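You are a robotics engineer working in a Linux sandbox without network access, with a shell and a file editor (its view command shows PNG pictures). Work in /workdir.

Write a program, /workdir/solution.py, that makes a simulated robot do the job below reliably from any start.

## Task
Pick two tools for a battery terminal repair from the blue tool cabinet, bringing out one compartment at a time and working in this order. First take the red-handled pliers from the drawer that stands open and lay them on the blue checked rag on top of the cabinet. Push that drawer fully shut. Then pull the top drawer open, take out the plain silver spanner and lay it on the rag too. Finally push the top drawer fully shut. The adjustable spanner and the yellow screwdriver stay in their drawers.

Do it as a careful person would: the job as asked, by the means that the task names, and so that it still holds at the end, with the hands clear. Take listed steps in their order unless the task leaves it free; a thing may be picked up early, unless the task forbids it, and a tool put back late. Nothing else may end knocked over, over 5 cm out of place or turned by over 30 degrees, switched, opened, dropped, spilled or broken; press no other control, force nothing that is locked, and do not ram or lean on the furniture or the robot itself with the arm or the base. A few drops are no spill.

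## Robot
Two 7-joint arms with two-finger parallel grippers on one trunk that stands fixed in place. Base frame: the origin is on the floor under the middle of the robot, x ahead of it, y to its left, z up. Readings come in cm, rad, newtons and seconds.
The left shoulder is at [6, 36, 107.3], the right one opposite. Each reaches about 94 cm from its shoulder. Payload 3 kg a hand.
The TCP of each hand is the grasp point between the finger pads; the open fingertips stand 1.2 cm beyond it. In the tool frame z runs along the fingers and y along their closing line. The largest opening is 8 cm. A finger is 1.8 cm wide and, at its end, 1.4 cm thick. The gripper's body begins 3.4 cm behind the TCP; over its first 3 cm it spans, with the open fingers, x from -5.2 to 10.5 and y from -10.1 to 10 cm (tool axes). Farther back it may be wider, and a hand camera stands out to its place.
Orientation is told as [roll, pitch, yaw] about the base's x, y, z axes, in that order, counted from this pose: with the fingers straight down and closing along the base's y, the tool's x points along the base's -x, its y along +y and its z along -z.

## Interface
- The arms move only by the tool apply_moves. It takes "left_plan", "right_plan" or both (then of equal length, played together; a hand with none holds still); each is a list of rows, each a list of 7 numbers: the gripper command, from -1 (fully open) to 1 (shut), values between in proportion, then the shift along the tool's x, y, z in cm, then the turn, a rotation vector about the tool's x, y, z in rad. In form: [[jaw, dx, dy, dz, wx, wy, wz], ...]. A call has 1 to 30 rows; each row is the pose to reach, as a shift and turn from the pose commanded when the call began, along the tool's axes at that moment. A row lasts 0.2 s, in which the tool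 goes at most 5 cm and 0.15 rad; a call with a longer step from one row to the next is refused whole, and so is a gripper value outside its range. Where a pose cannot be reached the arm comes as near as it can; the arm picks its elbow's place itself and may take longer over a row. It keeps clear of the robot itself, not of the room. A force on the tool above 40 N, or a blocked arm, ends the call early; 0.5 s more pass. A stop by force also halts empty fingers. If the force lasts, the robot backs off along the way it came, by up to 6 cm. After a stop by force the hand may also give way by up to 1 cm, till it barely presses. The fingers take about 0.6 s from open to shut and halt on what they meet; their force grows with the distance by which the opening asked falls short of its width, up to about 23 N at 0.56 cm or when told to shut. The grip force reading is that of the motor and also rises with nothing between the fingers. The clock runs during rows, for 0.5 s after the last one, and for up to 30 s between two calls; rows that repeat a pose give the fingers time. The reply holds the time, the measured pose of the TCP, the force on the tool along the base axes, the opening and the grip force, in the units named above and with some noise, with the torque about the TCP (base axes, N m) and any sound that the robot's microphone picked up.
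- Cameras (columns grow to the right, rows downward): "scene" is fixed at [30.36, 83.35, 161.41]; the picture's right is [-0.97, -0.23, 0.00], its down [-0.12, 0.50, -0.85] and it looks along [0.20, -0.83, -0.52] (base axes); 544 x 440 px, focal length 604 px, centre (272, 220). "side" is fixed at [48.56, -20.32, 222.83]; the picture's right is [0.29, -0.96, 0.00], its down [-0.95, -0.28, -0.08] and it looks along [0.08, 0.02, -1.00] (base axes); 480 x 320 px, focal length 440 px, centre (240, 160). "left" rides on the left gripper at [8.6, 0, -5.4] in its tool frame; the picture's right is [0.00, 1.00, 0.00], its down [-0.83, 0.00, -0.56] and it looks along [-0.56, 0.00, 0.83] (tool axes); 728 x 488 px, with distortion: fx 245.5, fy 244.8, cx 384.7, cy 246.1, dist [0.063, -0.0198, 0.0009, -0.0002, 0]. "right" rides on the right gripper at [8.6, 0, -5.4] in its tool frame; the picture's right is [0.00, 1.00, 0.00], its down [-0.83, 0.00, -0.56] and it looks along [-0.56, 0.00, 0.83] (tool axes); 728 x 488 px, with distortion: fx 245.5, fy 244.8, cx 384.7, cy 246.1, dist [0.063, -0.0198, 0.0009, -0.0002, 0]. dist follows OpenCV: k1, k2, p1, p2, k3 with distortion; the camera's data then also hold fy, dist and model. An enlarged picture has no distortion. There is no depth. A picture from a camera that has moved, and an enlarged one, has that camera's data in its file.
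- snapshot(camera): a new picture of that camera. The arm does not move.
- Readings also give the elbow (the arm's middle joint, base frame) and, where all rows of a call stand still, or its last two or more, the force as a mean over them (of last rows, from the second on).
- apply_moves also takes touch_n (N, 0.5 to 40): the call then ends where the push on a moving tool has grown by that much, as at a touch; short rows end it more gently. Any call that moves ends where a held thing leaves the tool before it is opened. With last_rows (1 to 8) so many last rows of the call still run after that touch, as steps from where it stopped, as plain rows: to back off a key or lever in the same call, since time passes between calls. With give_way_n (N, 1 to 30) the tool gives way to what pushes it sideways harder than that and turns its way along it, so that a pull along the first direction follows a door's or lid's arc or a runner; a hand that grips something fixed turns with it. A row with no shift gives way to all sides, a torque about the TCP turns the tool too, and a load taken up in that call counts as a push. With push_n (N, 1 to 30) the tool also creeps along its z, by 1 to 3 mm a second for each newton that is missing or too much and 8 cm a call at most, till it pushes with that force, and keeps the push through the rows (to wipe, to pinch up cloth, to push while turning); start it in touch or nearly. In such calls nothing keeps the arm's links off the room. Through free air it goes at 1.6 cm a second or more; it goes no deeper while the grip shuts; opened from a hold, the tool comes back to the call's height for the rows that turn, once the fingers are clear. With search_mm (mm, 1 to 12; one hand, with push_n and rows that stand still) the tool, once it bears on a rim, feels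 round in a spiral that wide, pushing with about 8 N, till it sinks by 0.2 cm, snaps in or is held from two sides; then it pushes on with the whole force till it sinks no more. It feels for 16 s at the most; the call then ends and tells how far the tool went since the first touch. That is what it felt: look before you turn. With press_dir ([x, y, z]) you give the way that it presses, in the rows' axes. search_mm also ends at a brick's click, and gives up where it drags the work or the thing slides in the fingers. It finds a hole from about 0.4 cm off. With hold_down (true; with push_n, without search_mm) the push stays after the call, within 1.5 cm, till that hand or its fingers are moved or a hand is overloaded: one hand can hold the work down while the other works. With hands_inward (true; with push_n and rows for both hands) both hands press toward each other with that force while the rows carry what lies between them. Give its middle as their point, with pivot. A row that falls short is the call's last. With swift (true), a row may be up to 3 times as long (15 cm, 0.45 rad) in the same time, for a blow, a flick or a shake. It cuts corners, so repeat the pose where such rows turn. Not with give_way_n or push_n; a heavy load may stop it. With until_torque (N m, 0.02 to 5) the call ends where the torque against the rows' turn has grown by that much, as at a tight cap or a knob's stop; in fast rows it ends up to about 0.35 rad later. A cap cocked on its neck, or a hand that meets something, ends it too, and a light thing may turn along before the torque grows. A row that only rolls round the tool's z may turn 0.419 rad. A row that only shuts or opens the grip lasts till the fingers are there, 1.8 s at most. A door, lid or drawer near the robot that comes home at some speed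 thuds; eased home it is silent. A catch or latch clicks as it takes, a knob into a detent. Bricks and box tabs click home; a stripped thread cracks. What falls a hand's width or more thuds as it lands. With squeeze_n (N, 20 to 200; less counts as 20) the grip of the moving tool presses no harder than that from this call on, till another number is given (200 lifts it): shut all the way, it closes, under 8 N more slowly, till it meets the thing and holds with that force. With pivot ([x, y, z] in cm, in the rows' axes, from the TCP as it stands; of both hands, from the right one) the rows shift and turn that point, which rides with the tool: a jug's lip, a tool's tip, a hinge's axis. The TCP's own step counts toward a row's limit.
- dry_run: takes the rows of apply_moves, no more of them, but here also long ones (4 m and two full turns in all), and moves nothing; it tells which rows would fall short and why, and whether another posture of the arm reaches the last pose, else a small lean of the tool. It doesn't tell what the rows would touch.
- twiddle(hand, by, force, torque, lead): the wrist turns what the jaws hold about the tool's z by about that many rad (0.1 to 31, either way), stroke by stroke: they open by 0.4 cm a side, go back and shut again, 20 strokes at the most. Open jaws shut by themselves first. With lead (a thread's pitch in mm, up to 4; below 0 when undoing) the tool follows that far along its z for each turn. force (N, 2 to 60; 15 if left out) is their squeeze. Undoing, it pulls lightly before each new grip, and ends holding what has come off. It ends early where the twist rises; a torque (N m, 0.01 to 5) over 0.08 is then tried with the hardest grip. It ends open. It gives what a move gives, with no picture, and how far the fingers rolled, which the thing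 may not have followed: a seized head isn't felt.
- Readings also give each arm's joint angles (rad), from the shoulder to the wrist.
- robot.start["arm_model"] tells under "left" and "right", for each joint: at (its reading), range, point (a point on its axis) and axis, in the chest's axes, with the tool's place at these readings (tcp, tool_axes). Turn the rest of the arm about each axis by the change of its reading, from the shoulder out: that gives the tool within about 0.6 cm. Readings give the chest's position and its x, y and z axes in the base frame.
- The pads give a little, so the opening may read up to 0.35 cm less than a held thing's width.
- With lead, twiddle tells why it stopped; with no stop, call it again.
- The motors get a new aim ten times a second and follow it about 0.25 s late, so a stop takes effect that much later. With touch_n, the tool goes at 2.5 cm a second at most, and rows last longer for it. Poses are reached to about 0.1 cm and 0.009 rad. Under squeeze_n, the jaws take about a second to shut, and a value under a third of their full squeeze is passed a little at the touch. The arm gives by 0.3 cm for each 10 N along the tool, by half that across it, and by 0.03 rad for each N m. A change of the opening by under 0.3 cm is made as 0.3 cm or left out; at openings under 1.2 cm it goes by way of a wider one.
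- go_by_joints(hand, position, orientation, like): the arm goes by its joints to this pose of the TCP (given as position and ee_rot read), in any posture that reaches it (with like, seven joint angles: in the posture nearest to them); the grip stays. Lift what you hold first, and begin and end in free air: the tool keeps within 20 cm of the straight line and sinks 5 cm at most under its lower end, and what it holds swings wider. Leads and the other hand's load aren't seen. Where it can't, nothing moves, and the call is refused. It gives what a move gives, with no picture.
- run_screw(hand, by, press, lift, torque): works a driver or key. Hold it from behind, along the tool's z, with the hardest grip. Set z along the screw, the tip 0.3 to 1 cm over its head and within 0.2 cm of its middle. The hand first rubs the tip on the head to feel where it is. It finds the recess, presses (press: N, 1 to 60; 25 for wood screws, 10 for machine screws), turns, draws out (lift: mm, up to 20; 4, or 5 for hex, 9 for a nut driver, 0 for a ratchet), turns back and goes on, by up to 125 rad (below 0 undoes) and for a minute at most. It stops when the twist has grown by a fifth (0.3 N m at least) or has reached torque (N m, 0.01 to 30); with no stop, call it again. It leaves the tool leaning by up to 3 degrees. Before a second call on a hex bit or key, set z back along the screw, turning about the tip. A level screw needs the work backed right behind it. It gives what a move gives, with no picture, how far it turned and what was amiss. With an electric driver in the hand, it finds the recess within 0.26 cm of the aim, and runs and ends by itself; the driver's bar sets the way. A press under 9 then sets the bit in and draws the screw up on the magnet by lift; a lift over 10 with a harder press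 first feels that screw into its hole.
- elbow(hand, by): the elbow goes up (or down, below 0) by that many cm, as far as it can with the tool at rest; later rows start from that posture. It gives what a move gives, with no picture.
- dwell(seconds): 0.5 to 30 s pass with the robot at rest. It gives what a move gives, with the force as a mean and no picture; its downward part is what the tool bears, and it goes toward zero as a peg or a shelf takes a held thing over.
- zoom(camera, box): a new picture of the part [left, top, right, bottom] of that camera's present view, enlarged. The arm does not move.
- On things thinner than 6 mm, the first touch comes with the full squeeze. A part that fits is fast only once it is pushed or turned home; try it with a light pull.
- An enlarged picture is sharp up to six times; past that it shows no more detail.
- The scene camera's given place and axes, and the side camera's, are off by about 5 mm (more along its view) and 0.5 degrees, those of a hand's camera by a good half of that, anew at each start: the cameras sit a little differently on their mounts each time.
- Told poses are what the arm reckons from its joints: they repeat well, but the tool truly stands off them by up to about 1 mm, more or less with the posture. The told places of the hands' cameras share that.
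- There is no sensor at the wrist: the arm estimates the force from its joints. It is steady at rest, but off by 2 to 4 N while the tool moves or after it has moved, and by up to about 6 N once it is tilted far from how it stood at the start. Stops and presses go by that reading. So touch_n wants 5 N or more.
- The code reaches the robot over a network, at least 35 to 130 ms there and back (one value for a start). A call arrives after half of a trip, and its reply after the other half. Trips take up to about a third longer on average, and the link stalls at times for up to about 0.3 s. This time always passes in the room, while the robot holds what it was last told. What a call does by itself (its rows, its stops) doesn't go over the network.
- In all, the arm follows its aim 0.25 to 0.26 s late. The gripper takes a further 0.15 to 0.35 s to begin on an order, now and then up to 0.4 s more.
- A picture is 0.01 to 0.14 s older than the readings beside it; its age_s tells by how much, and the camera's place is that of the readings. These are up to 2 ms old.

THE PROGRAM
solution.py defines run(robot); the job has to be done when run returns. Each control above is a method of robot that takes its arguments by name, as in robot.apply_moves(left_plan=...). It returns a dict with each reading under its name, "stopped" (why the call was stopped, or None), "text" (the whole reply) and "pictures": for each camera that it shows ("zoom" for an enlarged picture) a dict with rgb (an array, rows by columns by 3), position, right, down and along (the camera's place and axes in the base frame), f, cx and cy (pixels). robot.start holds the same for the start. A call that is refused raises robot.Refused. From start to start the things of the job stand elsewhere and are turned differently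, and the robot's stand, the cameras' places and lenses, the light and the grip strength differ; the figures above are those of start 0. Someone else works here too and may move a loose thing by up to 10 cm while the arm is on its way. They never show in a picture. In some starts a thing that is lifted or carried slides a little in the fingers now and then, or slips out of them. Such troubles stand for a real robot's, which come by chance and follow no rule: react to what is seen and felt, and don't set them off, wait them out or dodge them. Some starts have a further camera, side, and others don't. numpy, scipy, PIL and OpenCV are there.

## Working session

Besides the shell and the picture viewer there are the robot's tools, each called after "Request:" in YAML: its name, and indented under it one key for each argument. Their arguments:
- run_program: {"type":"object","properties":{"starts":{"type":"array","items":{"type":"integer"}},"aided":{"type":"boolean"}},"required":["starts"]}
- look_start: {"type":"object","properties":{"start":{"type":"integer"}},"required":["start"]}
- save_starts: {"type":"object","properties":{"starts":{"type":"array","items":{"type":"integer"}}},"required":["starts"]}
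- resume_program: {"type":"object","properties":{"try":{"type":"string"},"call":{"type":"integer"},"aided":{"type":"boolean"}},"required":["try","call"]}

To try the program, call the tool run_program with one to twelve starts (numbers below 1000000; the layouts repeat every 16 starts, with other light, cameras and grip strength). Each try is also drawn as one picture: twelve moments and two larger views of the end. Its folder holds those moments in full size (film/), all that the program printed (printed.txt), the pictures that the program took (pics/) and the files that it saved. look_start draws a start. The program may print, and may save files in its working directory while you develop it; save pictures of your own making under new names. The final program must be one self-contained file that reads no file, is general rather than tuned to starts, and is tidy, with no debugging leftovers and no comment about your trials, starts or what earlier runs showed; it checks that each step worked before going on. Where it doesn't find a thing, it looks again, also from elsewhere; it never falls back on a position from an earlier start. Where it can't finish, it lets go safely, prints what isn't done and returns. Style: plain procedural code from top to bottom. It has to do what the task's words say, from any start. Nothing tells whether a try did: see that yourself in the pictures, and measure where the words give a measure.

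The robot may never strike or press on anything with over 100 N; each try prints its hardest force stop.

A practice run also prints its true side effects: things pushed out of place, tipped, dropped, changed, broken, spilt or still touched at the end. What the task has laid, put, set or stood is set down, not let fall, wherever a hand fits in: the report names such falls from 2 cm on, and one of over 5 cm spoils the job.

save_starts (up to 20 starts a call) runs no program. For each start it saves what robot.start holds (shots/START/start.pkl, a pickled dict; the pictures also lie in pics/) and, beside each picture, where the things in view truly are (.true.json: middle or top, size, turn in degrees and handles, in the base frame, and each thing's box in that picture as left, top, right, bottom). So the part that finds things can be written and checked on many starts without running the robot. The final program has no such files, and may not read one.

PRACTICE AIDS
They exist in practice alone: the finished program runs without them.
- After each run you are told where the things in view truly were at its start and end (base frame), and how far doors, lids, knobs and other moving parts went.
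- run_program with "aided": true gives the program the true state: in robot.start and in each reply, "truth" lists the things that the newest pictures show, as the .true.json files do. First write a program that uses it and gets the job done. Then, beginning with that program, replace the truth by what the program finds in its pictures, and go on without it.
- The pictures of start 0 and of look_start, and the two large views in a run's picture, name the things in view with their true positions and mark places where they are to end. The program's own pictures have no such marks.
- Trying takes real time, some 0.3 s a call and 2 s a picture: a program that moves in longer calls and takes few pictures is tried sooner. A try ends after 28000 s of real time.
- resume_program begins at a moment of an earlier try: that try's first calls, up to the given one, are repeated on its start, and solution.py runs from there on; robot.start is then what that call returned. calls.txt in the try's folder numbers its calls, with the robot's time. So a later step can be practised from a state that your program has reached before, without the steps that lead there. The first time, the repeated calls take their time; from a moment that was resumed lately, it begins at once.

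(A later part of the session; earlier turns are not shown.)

View /workdir/tmp/a.png

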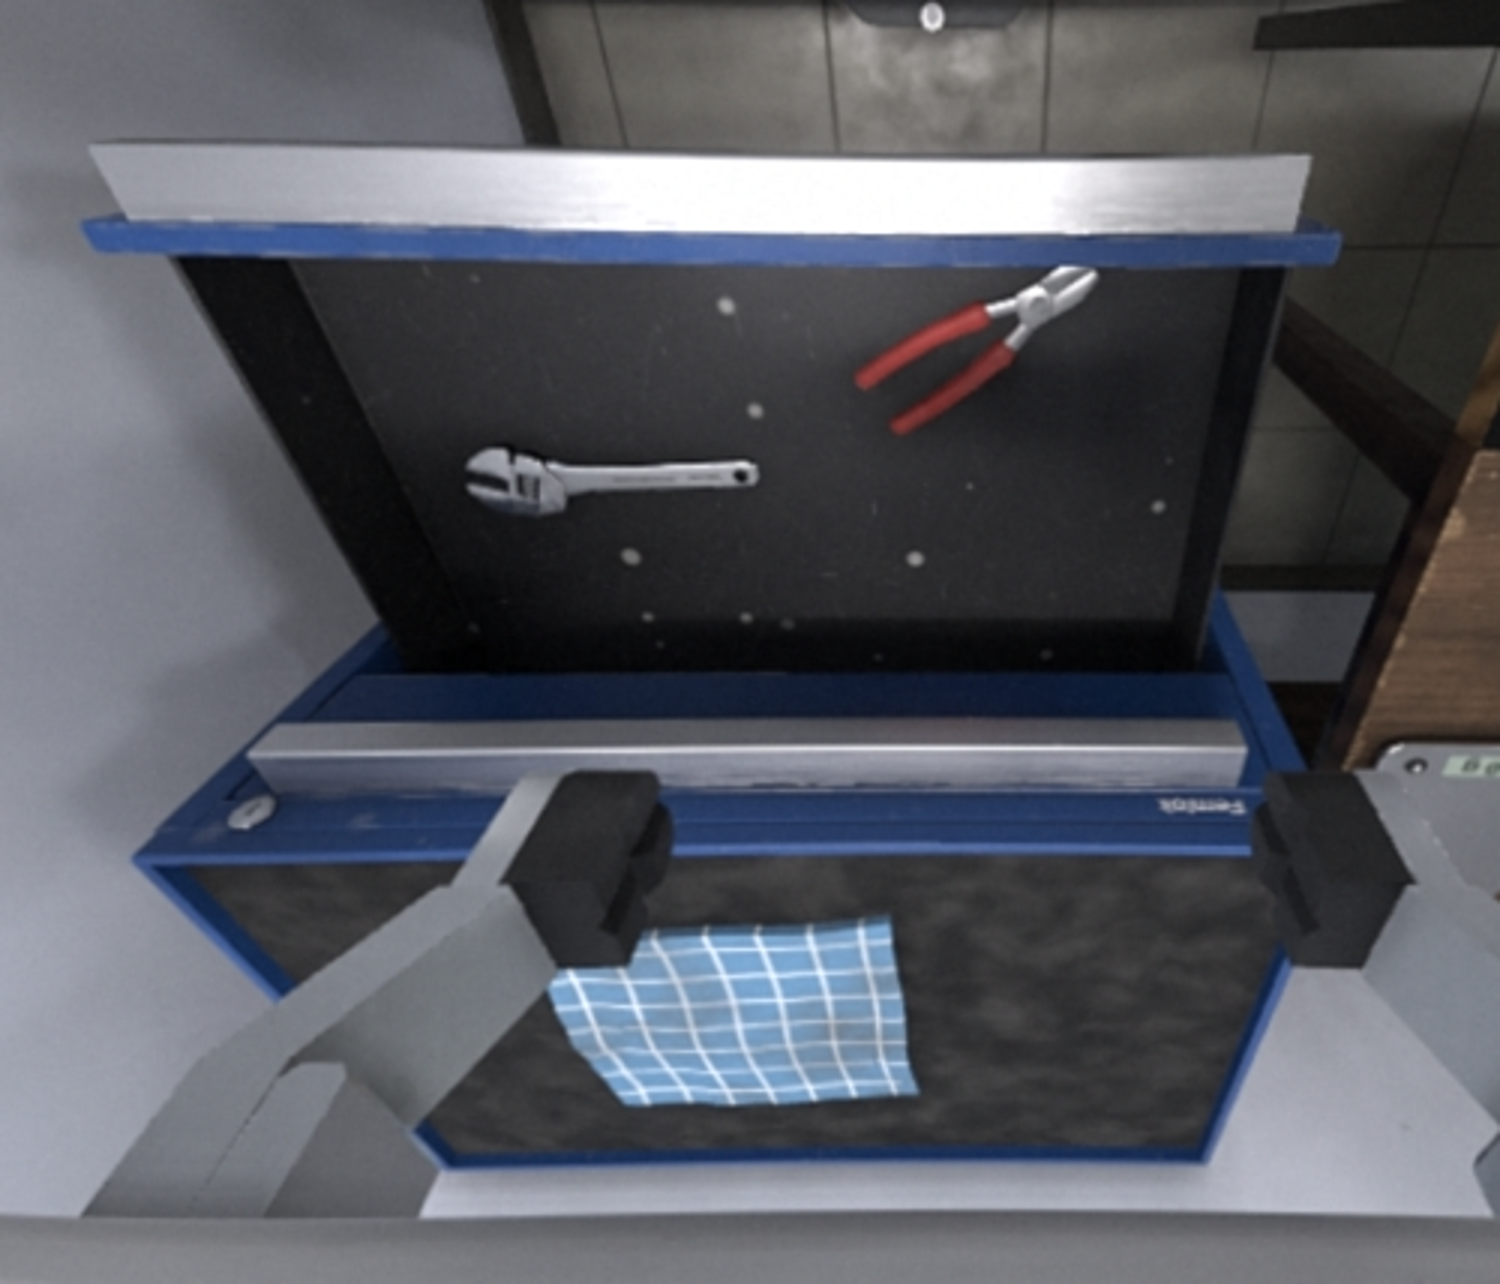

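View /workdir/tmp/b.png

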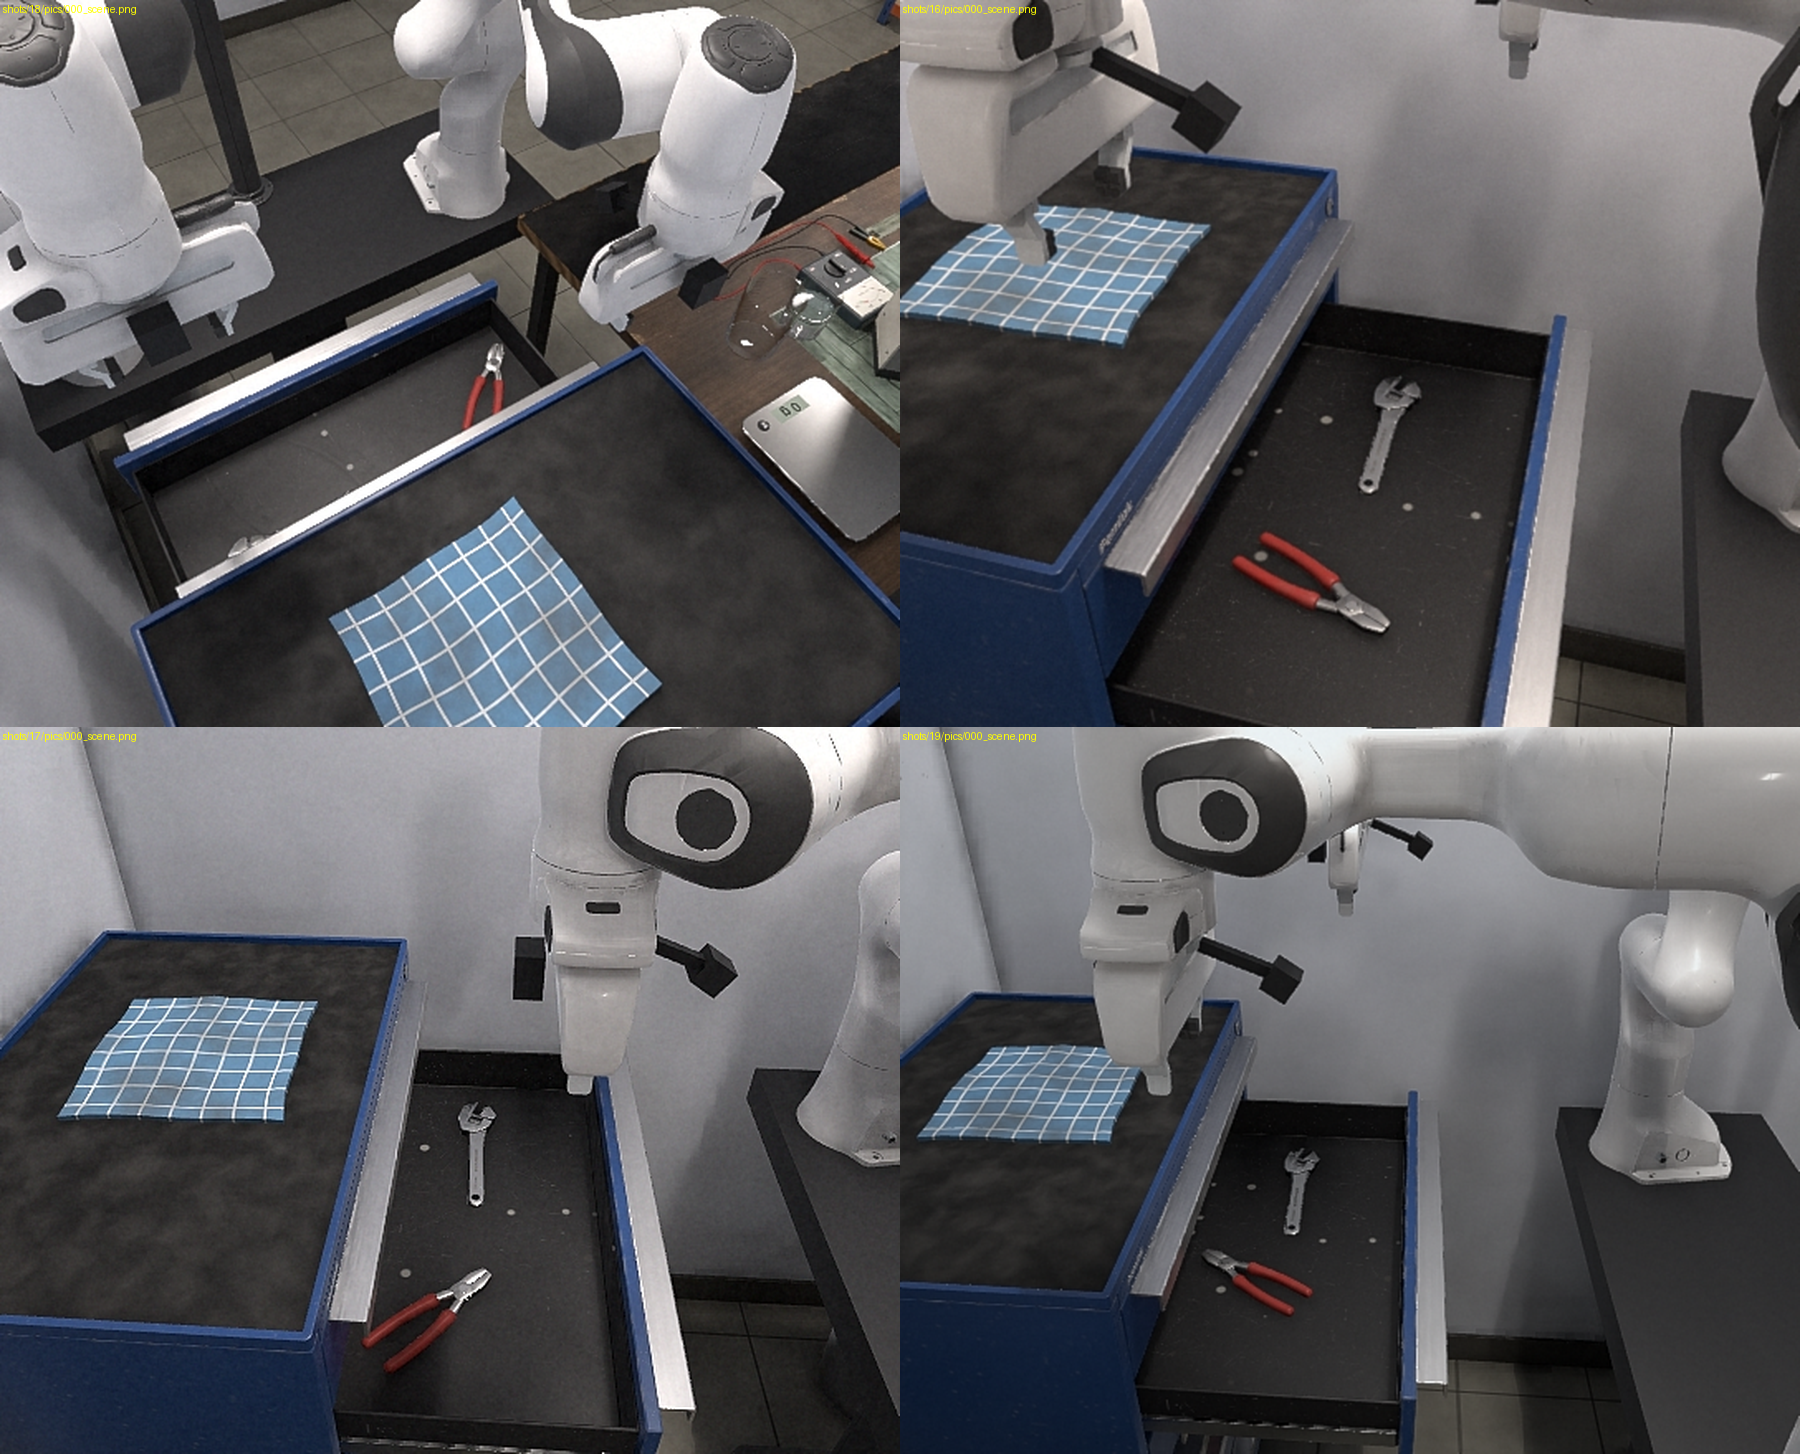

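```bash
cd /workdir; cat > lib.py <<'E'
import pickle, json, glob, numpy as np, cv2
from scipy.spatial.transform import Rotation as Ro
np.set_printoptions(precision=2,suppress=True,linewidth=200)
def load(i):
    s=pickle.load(open(f'/workdir/shots/{i}/start.pkl','rb'))
    T={}
    for f in glob.glob(f'/workdir/shots/{i}/pics/*.true.json'):
        for t in json.load(open(f))['things']: T[t['name']]=t
    d=T['top tool cabinet drawer']; h=d['handles'][0]; yaw=np.arctan2(-d['axis'][1],-d['axis'][0])
    return s,T,np.array([h[0],h[1],yaw])
def rz(a): return np.array([[np.cos(a),-np.sin(a),0],[np.sin(a),np.cos(a),0],[0,0,1.]])
def tobase(c,P): return np.asarray(P,float)@rz(c[2]).T+[c[0],c[1],0]
def tocab(c,P): return (np.asarray(P,float)-[c[0],c[1],0])@rz(c[2])
def project(p,P):
    d=np.asarray(P,float)-p['position']; z=d@p['along']; x=d@p['right']/z; y=d@p['down']/z
    if 'dist' in p:
        k1,k2,p1,p2,k3=p['dist']; r=x*x+y*y; g=1+k1*r+k2*r*r+k3*r**3
        x,y=x*g+2*p1*x*y+p2*(r+2*x*x), y*g+p1*(r+2*y*y)+2*p2*x*y
    return np.stack([p['f']*x+p['cx'],p.get('fy',p['f'])*y+p['cy']],-1)
def ray(p,uv):
    uv=np.asarray(uv,float).reshape(-1,1,2)
    K=np.array([[p['f'],0,p['cx']],[0,p.get('fy',p['f']),p['cy']],[0,0,1]])
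    n=cv2.undistortPointsIter(uv,K,np.array(p.get('dist',np.zeros(5)),float),None,None,(3,50,1e-9)).reshape(-1,2)
    return n[:,:1]*p['right']+n[:,1:]*p['down']+p['along']
def onz(p,uv,z):
    r=ray(p,uv); return p['position']+r*((z-p['position'][2])/r[:,2:])
def tri(obs):
    A=np.zeros((3,3));b=np.zeros(3)
    for o,r in obs:
        r=r/np.linalg.norm(r);M=np.eye(3)-np.outer(r,r);A+=M;b+=M@o
    return np.linalg.solve(A,b)
def loadpic(path):
    from PIL import Image
    p=json.load(open(path.replace('.png','.json')))
    p={k:(np.array(v) if isinstance(v,list) else v) for k,v in p.items()}
    p['rgb']=np.array(Image.open(path).convert('RGB')); return p
E
python3 -c "
from lib import *
def ob(i,cam,uv):
    s,T,c=load(i);p=s['pictures'][cam]
    return tocab(c,p['position']), ray(p,uv)[0]@rz(c[2])
L9=lambda u,v: ob(9,'left',(60+u/3-.5,60+v/3-.5))
S2=lambda u,v: ob(2,'scene',(60+u/4-.5,130+v/4-.5))
k=544/900
S16=lambda u,v: ob(16,'scene',((u-900)*k,v*k))
S17=lambda u,v: ob(17,'scene',(u*k,(v-727)*k))
S18=lambda u,v: ob(18,'scene',(u*k,v*k))
S19=lambda u,v: ob(19,'scene',((u-900)*k,(v-727)*k))
print('rim FR',tri([L9(135,860),S2(558,33),S16(1337,170),S17(407,941),S18(131,624)]))
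print('rim FL',tri([S2(268,682),S16(1060,573),S17(312,1340),S18(644,346)]))
print('rim BR',tri([L9(445,1170),S17(104,932),S19(974,993)]))
print('h1 front top R',tri([L9(248,755),S2(602,118),S16(1356,222),S17(428,982),S18(176,587)]))
print('h1 front top L',tri([L9(1245,748),S2(400,686),S16(1146,573),S17(367,1321),S18(595,362)]))
print('h1 lip bottom L',tri([L9(1238,722),S2(402,722),S16(1148,596)]))
print('h1 back L',tri([L9(1240,785),S2(320,686),S16(1106,566),S17(330,1321)]))
print('h2 front top L',tri([L9(1312,157),S2(1094,878),S17(694,1410),S18(472,274),S19(1447,1383)]))
print('h2 front top R',tri([L9(90,146),S2(1036,262),S16(1592,330),S18(124,435)]))
print('panel2 top in L',tri([L9(1337,262),S2(988,917),S18(497,289),S19(1402,1398)]))
print('panel2 top out L',tri([L9(1342,234),S2(1022,917),S18(494,282),S19(1416,1398)]))
print('panel2 top in R',tri([L9(95,250),S2(964,241),S16(1554,315),S18(118,468)]))
print('wall R top front',tri([L9(175,258),S2(960,279),S16(1548,335)]))
print('floor R front',tri([S2(955,356),S16(1535,380),S19(1400,1138)]))
s,T,c=load(2);p=s['pictures']['scene']
print('panel bottom',[ (o+r*((32-o[1])/r[1])) for o,r in [S2(1016,1070)]])
print('table',[tobase(c,o+r*((74-o[2])/r[2])) for o,r in [S2(1186,277)]])
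"

```

```text
rim FR [  3.82 -34.33  97.3 ]
rim FL [ 3.39 32.94 96.76]
rim BR [ 49.26 -34.95  96.65]
h1 front top R [  0.32 -29.88  92.9 ]
h1 front top L [-0.05 28.35 92.72]
h1 lip bottom L [ 0.16 28.82 90.77]
h1 back L [ 3.24 28.89 92.95]
h2 front top L [-30.06  28.15  82.09]
h2 front top R [-29.65 -30.06  82.19]
panel2 top in L [-25.36  30.31  82.03]
panel2 top out L [-26.77  30.37  82.18]
panel2 top in R [-24.82 -32.41  82.38]
wall R top front [-24.25 -30.1   80.57]
floor R front [-23.74 -17.51  82.32]
panel bottom [array([-26.26,  32.  ,  74.51])]
table [array([ 16.89, -52.17,  74.  ])]
```

```bash
cd /workdir; cat > fitgeo.py <<'E'
from lib import *
from scipy.optimize import least_squares
from scipy.ndimage import map_coordinates, gaussian_filter
G=dict(fx=3.5,yl=33.5,yr=-33.5,bx=49,zt=97,hx=0,hl=29,hr=-29,hz=92.8,lz=90.7,hz2=82.0,pz=82.3,pin=5.0,pl=31.3,pr=-31.3,rim=1.0,wz=80.3,wy=29.3,fx2=3.5)
names=list(G)
def edges(g):
    g=type('G',(),g); o=-30
    E={}
    E['rimback']=((g.bx,g.yr+2,g.zt),(g.bx,g.yl-2,g.zt))
    E['rimR']=((g.fx+2,g.yr,g.zt),(g.bx-2,g.yr,g.zt))
    E['rimL']=((g.fx+2,g.yl,g.zt),(g.bx-2,g.yl,g.zt))
    E['rimFin']=((g.fx+g.rim,g.yr+3,g.zt),(g.fx+g.rim,g.yl-3,g.zt))
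    E['h1back']=((g.fx,g.hr+1,g.hz),(g.fx,g.hl-1,g.hz))
    E['h1lip']=((g.hx,g.hr+1,g.lz),(g.hx,g.hl-1,g.lz))
    E['h1top']=((g.hx,g.hr+1,g.hz),(g.hx,g.hl-1,g.hz))
    E['h2front']=((g.hx+o,g.hr+1,g.hz2),(g.hx+o,g.hl-1,g.hz2))
    E['h2back']=((g.fx2+o,g.hr+1,g.hz2),(g.fx2+o,g.hl-1,g.hz2))
    E['h2L']=((g.hx+o+.6,g.hl,g.hz2),(g.fx+o-.6,g.hl,g.hz2))
    E['h2R']=((g.hx+o+.6,g.hr,g.hz2),(g.fx+o-.6,g.hr,g.hz2))
    E['h1L']=((g.hx+.6,g.hl,g.hz),(g.fx-.6,g.hl,g.hz))
    E['h1R']=((g.hx+.6,g.hr,g.hz),(g.fx-.6,g.hr,g.hz))
    E['p2in']=((g.pin+o,g.pr+3,g.pz),(g.pin+o,g.pl-3,g.pz))
    E['wallR']=((g.pin+o+2,-g.wy,g.wz),(-6,-g.wy,g.wz))
    return E
def vis(n,cp):
    if n=='h1back': return cp[0]<0
    if n=='h1lip': return cp[0]<-3
    if n=='h1top': return cp[0]>1
    if n=='h2front': return cp[0]>-29
    if n=='h2back': return cp[0]<-10
    if n=='rimFin': return cp[0]<3
    if n=='rimL': return cp[1]<32
    if n=='rimR': return cp[1]>-32
    if n=='p2in': return True
    if n=='wallR': return cp[1]>-20
    return True
ims=[]
for i in range(20):
    s,T,c=load(i)
    for cam in ['left','right','scene','side']:
        p=s['pictures'][cam]; ims.append(dict(p=p,c=c,name=(i,cam),img=np.sqrt(gaussian_filter(p['rgb'].astype(float),(.6,.6,0))),e=np.zeros(6),sp=.3 if cam in('left','right') else .5,sr=.3 if cam in('left','right') else .5))
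def cam(im,e):
    p=dict(im['p']);R=Ro.from_rotvec(np.radians(e[3:])).as_matrix()
    p['position']=p['position']+e[:3]
    for k in('right','down','along'):p[k]=R@p[k]
    return p
def pts(g,keys):
    E=edges(g);A=np.array([E[k][0] for k,t in keys]);B=np.array([E[k][1] for k,t in keys]);t=np.array([t for k,t in keys])[:,None]
    return A+(B-A)*t,(B-A)/np.linalg.norm(B-A,axis=1)[:,None]
for it,rng in enumerate([4,3,2.5,2,2]):
    for im in ims:
        cp=tocab(im['c'],im['p']['position']);p=cam(im,im['e'])
        keys=[(n,t) for n in edges(G) if vis(n,cp) for t in np.linspace(0,1,3 if n[-1] in 'LR' and n[0]=='h' else 12)]
        P,D=pts(G,keys);u=project(p,tobase(im['c'],P));d=project(p,tobase(im['c'],P+.1*D))-u;d/=np.linalg.norm(d,axis=1)[:,None];nr=d[:,::-1]*[1,-1]
        o=np.arange(-rng,rng+.01,.1)
        def samp(off):
            q=u[:,None]+nr[:,None]*(o+off)[None,:,None]-.5
            return np.stack([map_coordinates(im['img'][...,k],[q[...,1],q[...,0]],order=1) for k in range(3)],-1)
        gr=np.linalg.norm(samp(.7)-samp(-.7),axis=-1);j=gr.argmax(1);h,w=im['img'].shape[:2]
        ok=(gr.max(1)>1.5)&(j>0)&(j<len(o)-1)&(u[:,0]>8)&(u[:,0]<w-8)&(u[:,1]>8)&(u[:,1]<h-8)
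        im['obs']=([k for k,a in zip(keys,ok) if a],(u+nr*o[j][:,None])[ok],nr[ok])
    def res(x):
        g=dict(zip(names,x));out=[]
        for k,im in enumerate(ims):
            e=x[len(names)+6*k:][:6];keys,q,nr=im['obs']
            r=((project(cam(im,e),tobase(im['c'],pts(g,keys)[0]))-q)*nr).sum(1)
            out+=[np.sign(r)*np.sqrt(np.log1p((r/.5)**2)),e[:3]/im['sp'],e[3:]/im['sr']]
        return np.concatenate(out)
    x0=np.r_[[G[n] for n in names],np.concatenate([im['e'] for im in ims])]
    from scipy.sparse import lil_matrix
    n=sum(len(im['obs'][0])+6 for im in ims);S=lil_matrix((n,len(x0)));a=0
    for k,im in enumerate(ims):
        m=len(im['obs'][0])+6;S[a:a+m,:len(names)]=1;S[a:a+m,len(names)+6*k:len(names)+6*k+6]=1;a+=m
    x=least_squares(res,x0,jac_sparsity=S,max_nfev=12).x
    G=dict(zip(names,x))
    for k,im in enumerate(ims): im['e']=x[len(names)+6*k:][:6]
    print({k:round(float(v),2) for k,v in G.items()})
for cn in ['left','right','scene','side']:
    e=np.array([im['e'] for im in ims if im['name'][1]==cn]);print(cn,e.mean(0),e.std(0))
pickle.dump({im['name']:im['e'] for im in ims},open('tmp/camerr.pkl','wb'))
E
time python3 fitgeo.py
```

```text
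{'fx': 3.04, 'yl': 33.12, 'yr': -33.02, 'bx': 47.96, 'zt': 97.0, 'hx': -0.16, 'hl': 29.11, 'hr': -29.01, 'hz': 92.84, 'lz': 90.21, 'hz2': 82.04, 'pz': 82.19, 'pin': 4.73, 'pl': 28.1, 'pr': -33.74, 'rim': 0.81, 'wz': 80.01, 'wy': 29.82, 'fx2': 3.17}
{'fx': 3.03, 'yl': 33.1, 'yr': -32.98, 'bx': 47.93, 'zt': 96.96, 'hx': -0.19, 'hl': 29.13, 'hr': -29.0, 'hz': 92.82, 'lz': 90.17, 'hz2': 82.02, 'pz': 82.07, 'pin': 4.71, 'pl': 23.45, 'pr': -38.27, 'rim': 0.81, 'wz': 79.93, 'wy': 29.84, 'fx2': 3.13}
{'fx': 3.06, 'yl': 33.14, 'yr': -32.99, 'bx': 48.0, 'zt': 96.92, 'hx': -0.19, 'hl': 29.16, 'hr': -29.02, 'hz': 92.79, 'lz': 90.17, 'hz2': 81.97, 'pz': 82.03, 'pin': 4.7, 'pl': 23.78, 'pr': -39.52, 'rim': 0.81, 'wz': 79.9, 'wy': 29.85, 'fx2': 3.14}
{'fx': 3.08, 'yl': 33.14, 'yr': -33.01, 'bx': 48.03, 'zt': 96.91, 'hx': -0.19, 'hl': 29.17, 'hr': -29.04, 'hz': 92.75, 'lz': 90.17, 'hz2': 81.94, 'pz': 82.03, 'pin': 4.71, 'pl': 23.73, 'pr': -39.61, 'rim': 0.81, 'wz': 79.86, 'wy': 29.87, 'fx2': 3.14}
{'fx': 3.08, 'yl': 33.15, 'yr': -33.02, 'bx': 48.04, 'zt': 96.9, 'hx': -0.18, 'hl': 29.18, 'hr': -29.04, 'hz': 92.75, 'lz': 90.17, 'hz2': 81.93, 'pz': 82.03, 'pin': 4.71, 'pl': 22.82, 'pr': -40.22, 'rim': 0.81, 'wz': 79.86, 'wy': 29.87, 'fx2': 3.14}
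left [-0.07  0.01  0.07 -0.    0.1   0.03] [0.34 0.17 0.23 0.14 0.25 0.13]
right [ 0.02 -0.05  0.    0.11  0.   -0.03] [0.25 0.22 0.4  0.13 0.22 0.2 ]
scene [-0.    0.05  0.04  0.09  0.02 -0.09] [0.38 0.37 0.46 0.26 0.25 0.26]
side [ 0.15  0.04 -0.22  0.05  0.11  0.  ] [0.21 0.18 0.34 0.1  0.18 0.15]
real	0m18.261s
user	0m17.816s
sys	0m0.582s
```

```bash
cd /workdir; python3 -c "
from lib import *
err=pickle.load(open('tmp/camerr.pkl','rb'))
def cam(i,n):
    s,T,c=load(i);p=dict(s['pictures'][n]);e=err[(i,n)];R=Ro.from_rotvec(np.radians(e[3:])).as_matrix()
    p['position']=p['position']+e[:3]
    for k in('right','down','along'):p[k]=R@p[k]
    return s,c,p
s,c,p=cam(2,'scene'); print('wall floor line',tocab(c,onz(p,[(60+1200/4,130+890/4),(60+1110/4,130+890/4)],0)))
s,c,p=cam(9,'left'); print('wall floor line',tocab(c,onz(p,[(60+555/3,60+140/3),(60+527/3,60+20/3)],0)), 'back',tocab(c,onz(p,[(60+1300/3,60+568/3)],0)))
print('bench edge',tocab(c,onz(p,[(60+1340/3,60+760/3),(60+1470/3,60+400/3)],78)))
k=544/900
s,c,p=cam(18,'scene'); print('mast',onz(p,[(250*k,192*k),(228*k,192*k),(272*k,192*k)],74.5),'table',onz(p,[(20*k,390*k),(520*k,232*k),(490*k,120*k),(200*k,185*k)],74),'bench',tocab(c,onz(p,[(520*k,215*k),(700*k,395*k)],78)))
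s,c,p=cam(17,'scene')
R=Ro.from_euler('xyz',s['left_ee_rot']).as_matrix()@np.diag([-1.,1,-1]);tcp=np.array(s['left_position'])
def tool(u,v,y):
    r=ray(p,(u*k,(v-727)*k))[0]@R;o=(p['position']-tcp)@R;return o+r*((y-o[1])/r[1])
print('box',tool(515,965,2),tool(514,998,2),tool(543,998,2),tool(515,937,-2))
print('cam',tool(716,997,1.2),tool(738,974,1.2),tool(692,982,1.2),tool(716,958,1.2),tool(657,945,0))
print('body',tool(566,1074,10),tool(622,1074,10),tool(555,968,10),tool(640,968,10),tool(548,948,9),tool(654,950,9),tool(580,1092,5))
"
python3 -c "
from PIL import Image
a=Image.open('/workdir/shots/6/pics/000_scene.png').crop((220,0,440,220)).resize((880,880),Image.BICUBIC)
b=Image.open('/workdir/shots/11/pics/000_scene.png').crop((60,0,280,220)).resize((880,880),Image.BICUBIC)
m=Image.new('RGB',(1760,880));m.paste(a,(0,0));m.paste(b,(880,0));m.save('/workdir/tmp/a.png')
"
```

```text
wall floor line [[-51.6  -45.94   0.  ]
 [-42.45 -45.67   0.  ]]
wall floor line [[-23.41 -46.81   0.  ]
 [-36.97 -45.93   0.  ]] back [[50.79 78.62 -0.  ]]
bench edge [[ 17.51  45.37  78.  ]
 [-16.21  44.12  78.  ]]
mast [[-13.9   -1.22  74.5 ]
 [-16.08  -4.81  74.5 ]
 [-11.72   2.36  74.5 ]] table [[  8.5  -50.01  74.  ]
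 [ 21.32  37.23  74.  ]
 [ -8.58  50.43  74.  ]
 [-21.28  -8.56  74.  ]] bench [[-38.42  45.12  78.  ]
 [  7.56  46.48  78.  ]]
box [-5.17  2.   -7.58] [-5.11  2.   -4.83] [-2.98  2.   -4.91] [-5.19 -2.   -7.77]
cam [ 9.72  1.2  -5.  ] [10.87  1.2  -6.96] [ 7.75  1.2  -6.19] [ 9.06  1.2  -8.19] [ 5.04  0.   -8.46]
body [-1.62 10.   -3.96] [ 2.03 10.   -4.13] [ -2.98  10.   -11.85] [  2.04  10.   -12.02] [ -3.43   9.   -12.65] [  2.89   9.   -12.72] [0.17 5.   1.4 ]
```

View /workdir/tmp/a.png

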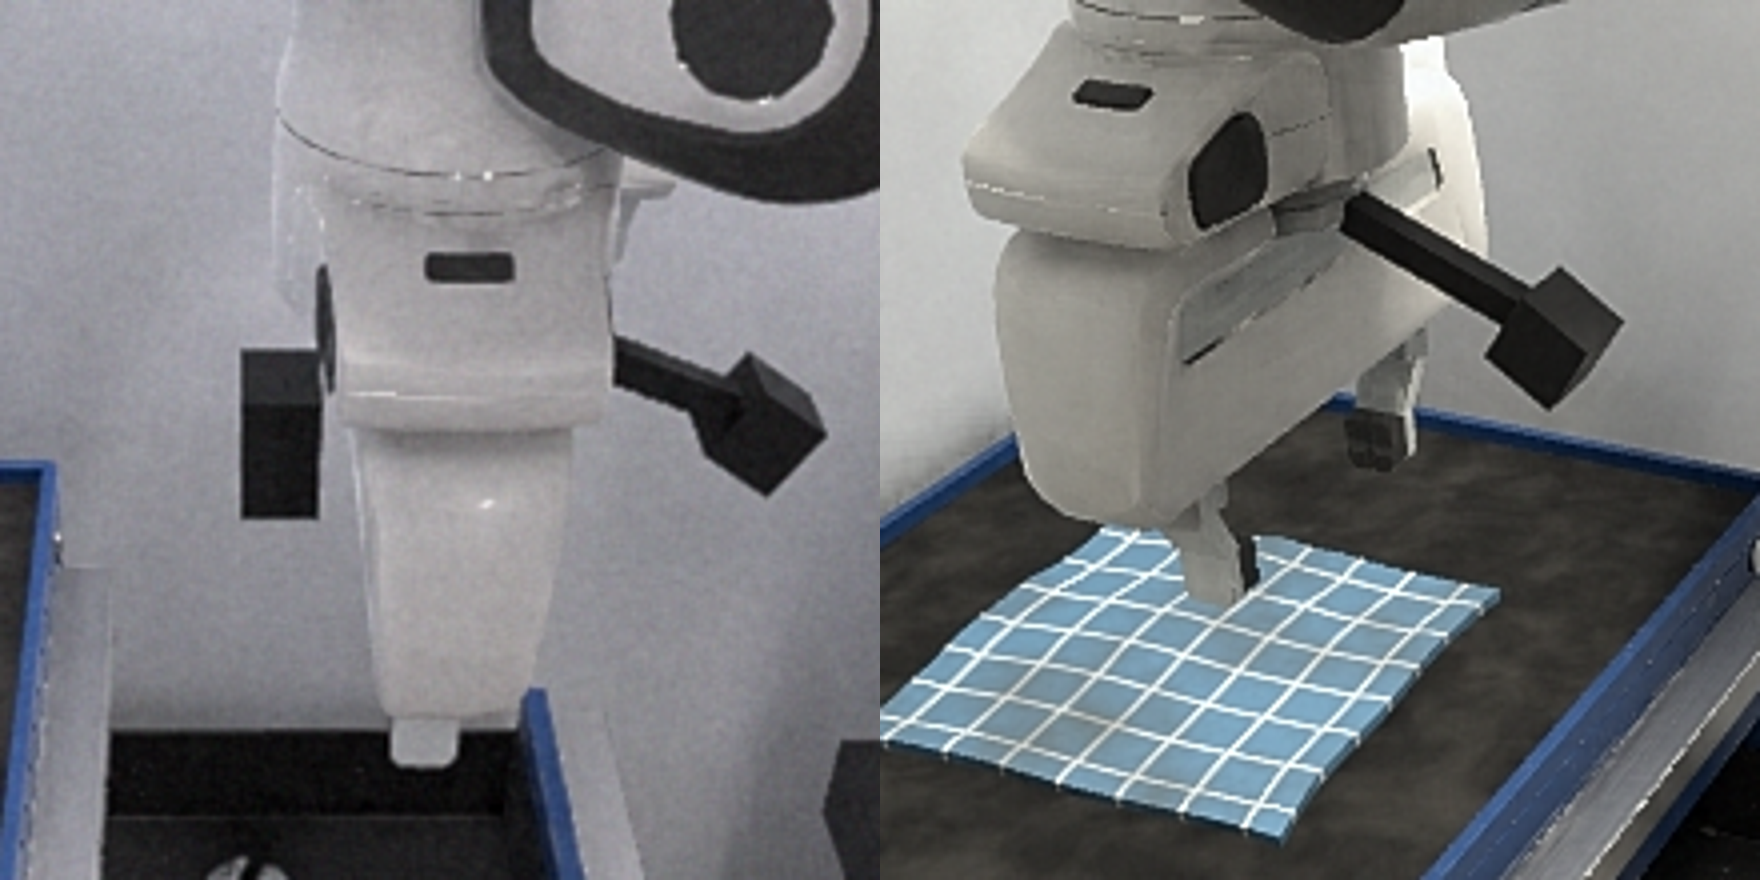

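```bash
cd /workdir; cat > base.py <<'E'
import numpy as np, cv2, pickle
from scipy.spatial.transform import Rotation
np.set_printoptions(precision=2,suppress=True,linewidth=200)
DOWN=np.diag([-1.,1,-1])
def rot(axis,a):
    return Rotation.from_rotvec(np.multiply.outer(a,np.asarray(axis,float))).as_matrix()
def rz(a): return rot([0,0,1],a)
def lean(heading,tilt,flip=False,roll=0.):
    """fingers point towards heading, tilt from vertical; flip: camera on the leading side"""
    return rz(heading)@rot([0,1,0],-tilt)@rot([1,0,0],roll)@rz(np.pi*flip)@DOWN
def to_base(J,p): return np.asarray(p,float)@J['R'].T+J['o']
def to_cab(J,p): return (np.asarray(p,float)-J['o'])@J['R']
def fk(J,hand,Q):
    m=J['model'][hand]; Q=np.atleast_2d(Q); n=len(Q)
    R=np.tile(J['R'].T,(n,1,1)); t=np.tile(to_cab(J,J['chest']),(n,1)); pts=[];axs=[]
    for j in range(7):
        a=np.array(m['axis'][j]);a=a/np.linalg.norm(a);p=np.array(m['point'][j])
        pts.append(R@p+t);axs.append(R@a)
        R=R@rot(a,Q[:,j]-m['at'][j]); t=pts[-1]-R@p
    return R@np.array(m['tcp'])+t, R@Rotation.from_matrix(m['tool_axes']).as_matrix(), np.stack(pts,1), np.stack(axs,1)
def ik(J,hand,P,R,Q,steps=40,margin=0.12):
    lo,hi=np.array(J['model'][hand]['range']).T; lo=lo+margin;hi=hi-margin; lo[3]=0.5
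    Q=np.array(Q,float)
    for _ in range(steps):
        p,r,pts,axs=fk(J,hand,Q)
        e=np.concatenate([(P-p)/30,Rotation.from_matrix(R@r.transpose(0,2,1)).as_rotvec()],1)
        A=np.concatenate([np.cross(axs,p[:,None]-pts)/30,axs],2)
        g=(A@e[...,None])[...,0]
        A=A*~(((Q<=lo)&(g<0))|((Q>=hi)&(g>0)))[...,None]
        d=(A@np.linalg.solve(A.transpose(0,2,1)@A+0.003*np.eye(6),e[...,None]))[...,0]
        Q=np.clip(Q+d/np.maximum(1,np.abs(d).max(1,keepdims=True)/0.4),lo,hi)
    return Q,np.linalg.norm(e,axis=1)*30
def pose(J,hand):
    s=J['s']; return to_cab(J,s[hand+'_position']), J['R'].T@Rotation.from_euler('xyz',s[hand+'_ee_rot']).as_matrix()@DOWN
def show(J,hand,tag):
    s=J['s'];p,R=pose(J,hand)
    print(f"{tag}: t={s['t']} p={p} z={R[:,2]} F={np.array(s[hand+'_ft_force'])@J['R']} w={s[hand+'_width']} g={s[hand+'_grasp_force']} q={np.array(s[hand+'_joint angles'])} stop={s['stopped']}",[l for l in s['text'].split('\n') if not l.startswith(('left','right','t:','chest'))])
def glide(J,hand,way,jaw,step=3.,turn=.12,hold=0,**kw):
    p,R=pose(J,hand);P=[]
    for p1,R1 in way:
        p1=np.array(p1,float);R1=R if R1 is None else R1
        w=Rotation.from_matrix(R1@R.T).as_rotvec();n=max(1,int(np.ceil(max(np.linalg.norm(p1-p)/step,np.linalg.norm(w)/turn))))
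        P+=[(p+(p1-p)*k/n,Rotation.from_rotvec(w*k/n).as_matrix()@R) for k in range(1,n+1)];p,R=p1,R1
    P+=[P[-1]]*hold
    while P:
        p,R=pose(J,hand)
        rows=[[jaw,*(R.T@(a-p)),*Rotation.from_matrix(R.T@b).as_rotvec()] for a,b in P[:30]];P=P[30:]
        J['s']=J['robot'].apply_moves(**{hand+'_plan':[[float(x) for x in r] for r in rows]},**kw)
        show(J,hand,'glide')
        if J['s']['stopped']: return False
    return True
def swing(J,hand,p,R,like=None):
    kw={} if like is None else dict(like=[float(x) for x in like])
    J['s']=J['robot'].go_by_joints(hand=hand,position=[float(x) for x in to_base(J,p)],orientation=[float(x) for x in Rotation.from_matrix(J['R']@R@DOWN).as_euler('xyz')],**kw)
    show(J,hand,'swing')
def setup(robot):
    s=robot.start;T={t['name']:t for t in (s['truth']['things'] if isinstance(s['truth'],dict) else s['truth'])}
    d=T['top tool cabinet drawer'];h=np.array(d['handles'][0])-np.array(d['axis'])*d['now']
    return dict(robot=robot,s=s,T=T,model=s['arm_model'],chest=np.array(s['chest position']),o=np.array([h[0],h[1],0]),R=rz(np.arctan2(-d['axis'][1],-d['axis'][0])))
E
cat > t1.py <<'E'
from base import *
from lib import load
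def mk(i):
    s,T,c=load(i);return dict(s=s,T=T,model=s['arm_model'],chest=np.array(s['chest position']),o=np.array([c[0],c[1],0]),R=rz(c[2]))
if __name__=='__main__':
  for i,hand in [(0,'right'),(2,'right'),(3,'right'),(14,'left')]:
    J=mk(i);rng=np.random.default_rng(0)
    lo,hi=np.array(J['model'][hand]['range']).T
    for y in [-15,0,15]:
      for sgn in [1,-1]:
        R=lean(0,np.pi/2)@rz(sgn*np.pi/2)
        Q=rng.uniform(lo,hi,(100,7))*.7;Q[:,3]=2
        Q,e=ik(J,hand,np.array([-35,y,91.5]),R,Q,60)
        Q=Q[e<.1]
        if not len(Q): print(i,y,sgn,'none');continue
        Q0=Q.copy();ok=np.ones(len(Q),bool)
        for x in np.arange(-32,2,3):
            Q,e=ik(J,hand,np.array([x,y,91.5]),R,Q,10);ok&=e<.1
        el=fk(J,hand,Q0)[2][:,3]
        c=np.abs(Q0[:,[0,2,4]]).sum(1)+1e3*~ok;k=c.argmin()
        print(i,y,sgn,'cam',R[:,0],ok.sum(),Q0[k],el[k],Q[k])
E
python3 t1.py
```

```text
0 -15 1 none
0 -15 -1 none
0 0 1 none
0 0 -1 none
0 15 1 cam [-0.  1. -0.] 31 [ 0.17 -1.52  2.03  2.83  0.06  0.48 -2.73] [-85.86 -16.02 105.4 ] [-1.17 -1.56  1.75  2.05 -2.    0.19 -1.08]
0 15 -1 cam [-0. -1. -0.] 46 [ 0.11 -1.39  1.95  2.83 -0.26  0.5   0.63] [-85.61 -13.88 109.9 ] [-1.19 -1.43  1.8   2.08 -1.98  0.29  1.96]
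2 -15 1 none
2 -15 -1 none
2 0 1 cam [-0.  1. -0.] 26 [ 0.07 -0.98  1.85  2.9  -0.91  0.72 -2.  ] [-81.25 -21.95 123.11] [-1.19 -1.49  1.8   2.15 -2.2   0.31 -0.91]
2 0 -1 cam [-0. -1. -0.] 37 [ 0.07 -0.99  1.85  2.9  -0.89  0.71  1.12] [-81.39 -22.01 122.88] [-1.27 -1.17  1.91  2.21 -2.16  0.54  1.96]
2 15 1 cam [-0.  1. -0.] 44 [-0.06 -1.59  1.92  2.54 -0.01  0.54 -2.78] [-84.36 -18.46 103.88] [-1.19 -1.61  1.7   1.93 -1.31  0.11 -1.75]
2 15 -1 cam [-0. -1. -0.] 58 [-0.06 -1.59  1.92  2.54  0.01  0.55  0.35] [-84.35 -18.47 103.73] [-1.18 -1.61  1.7   1.93 -1.28  0.11  1.37]
3 -15 1 none
3 -15 -1 none
3 0 1 cam [-0.  1. -0.] 27 [-0.15 -1.59  1.95  2.92 -0.46  0.09 -2.3 ] [-93.33 -15.68 103.57] [-1.49 -1.48  1.81  1.85 -2.25  0.32 -0.94]
3 0 -1 cam [-0. -1. -0.] 44 [-0.15 -1.59  1.96  2.92 -0.46  0.09  0.84] [-93.33 -15.68 103.57] [-1.57 -1.21  1.97  1.91 -2.24  0.52  1.95]
3 15 1 cam [-0.  1. -0.] 32 [-0.35 -1.61  1.87  2.51 -0.24  0.29 -2.61] [-90.17  -9.77 103.67] [-1.49 -1.6   1.7   1.62 -1.33  0.13 -1.77]
3 15 -1 cam [-0. -1. -0.] 48 [-0.35 -1.61  1.87  2.51 -0.24  0.29  0.53] [-90.17  -9.77 103.67] [-1.49 -1.6   1.7   1.62 -1.33  0.13  1.37]
14 -15 1 cam [-0.  1. -0.] 61 [ 1.08  0.52 -0.06  2.18 -1.34  1.65  1.13] [-50.76  12.14 130.66] [ 0.63  0.66 -0.39  1.98 -1.88  1.15  1.16]
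14 -15 -1 cam [-0. -1. -0.] 41 [ 0.97  0.52  0.06  2.17 -1.37  1.7  -2.  ] [-49.28  11.72 130.6 ] [ 0.54  0.64 -0.28  1.98 -1.92  1.2  -2.  ]
14 0 1 cam [-0.  1. -0.] 53 [ 1.03  0.28  0.09  2.62 -1.26  1.67  1.35] [-49.32  18.07 135.35] [ 0.52  0.43 -0.39  2.39 -2.14  1.24  1.37]
14 0 -1 cam [-0. -1. -0.] 42 [ 0.91  0.29  0.2   2.61 -1.27  1.7  -1.79] [-48.37  17.68 135.28] [ 0.41  0.41 -0.29  2.39 -2.15  1.28 -1.79]
14 15 1 cam [-0.  1. -0.] 0 [-0.29  0.94  1.32  2.92 -1.31  2.44  1.83] [-24.97  14.43 124.4 ] [ 1.16  0.72 -1.17  2.64 -2.29  0.97  1.88]
14 15 -1 cam [-0. -1. -0.] 0 [-0.28  0.9   1.32  2.92 -1.3   2.4  -1.32] [-25.84  14.56 125.49] [ 1.15  0.71 -1.16  2.64 -2.29  0.97 -1.27]
```

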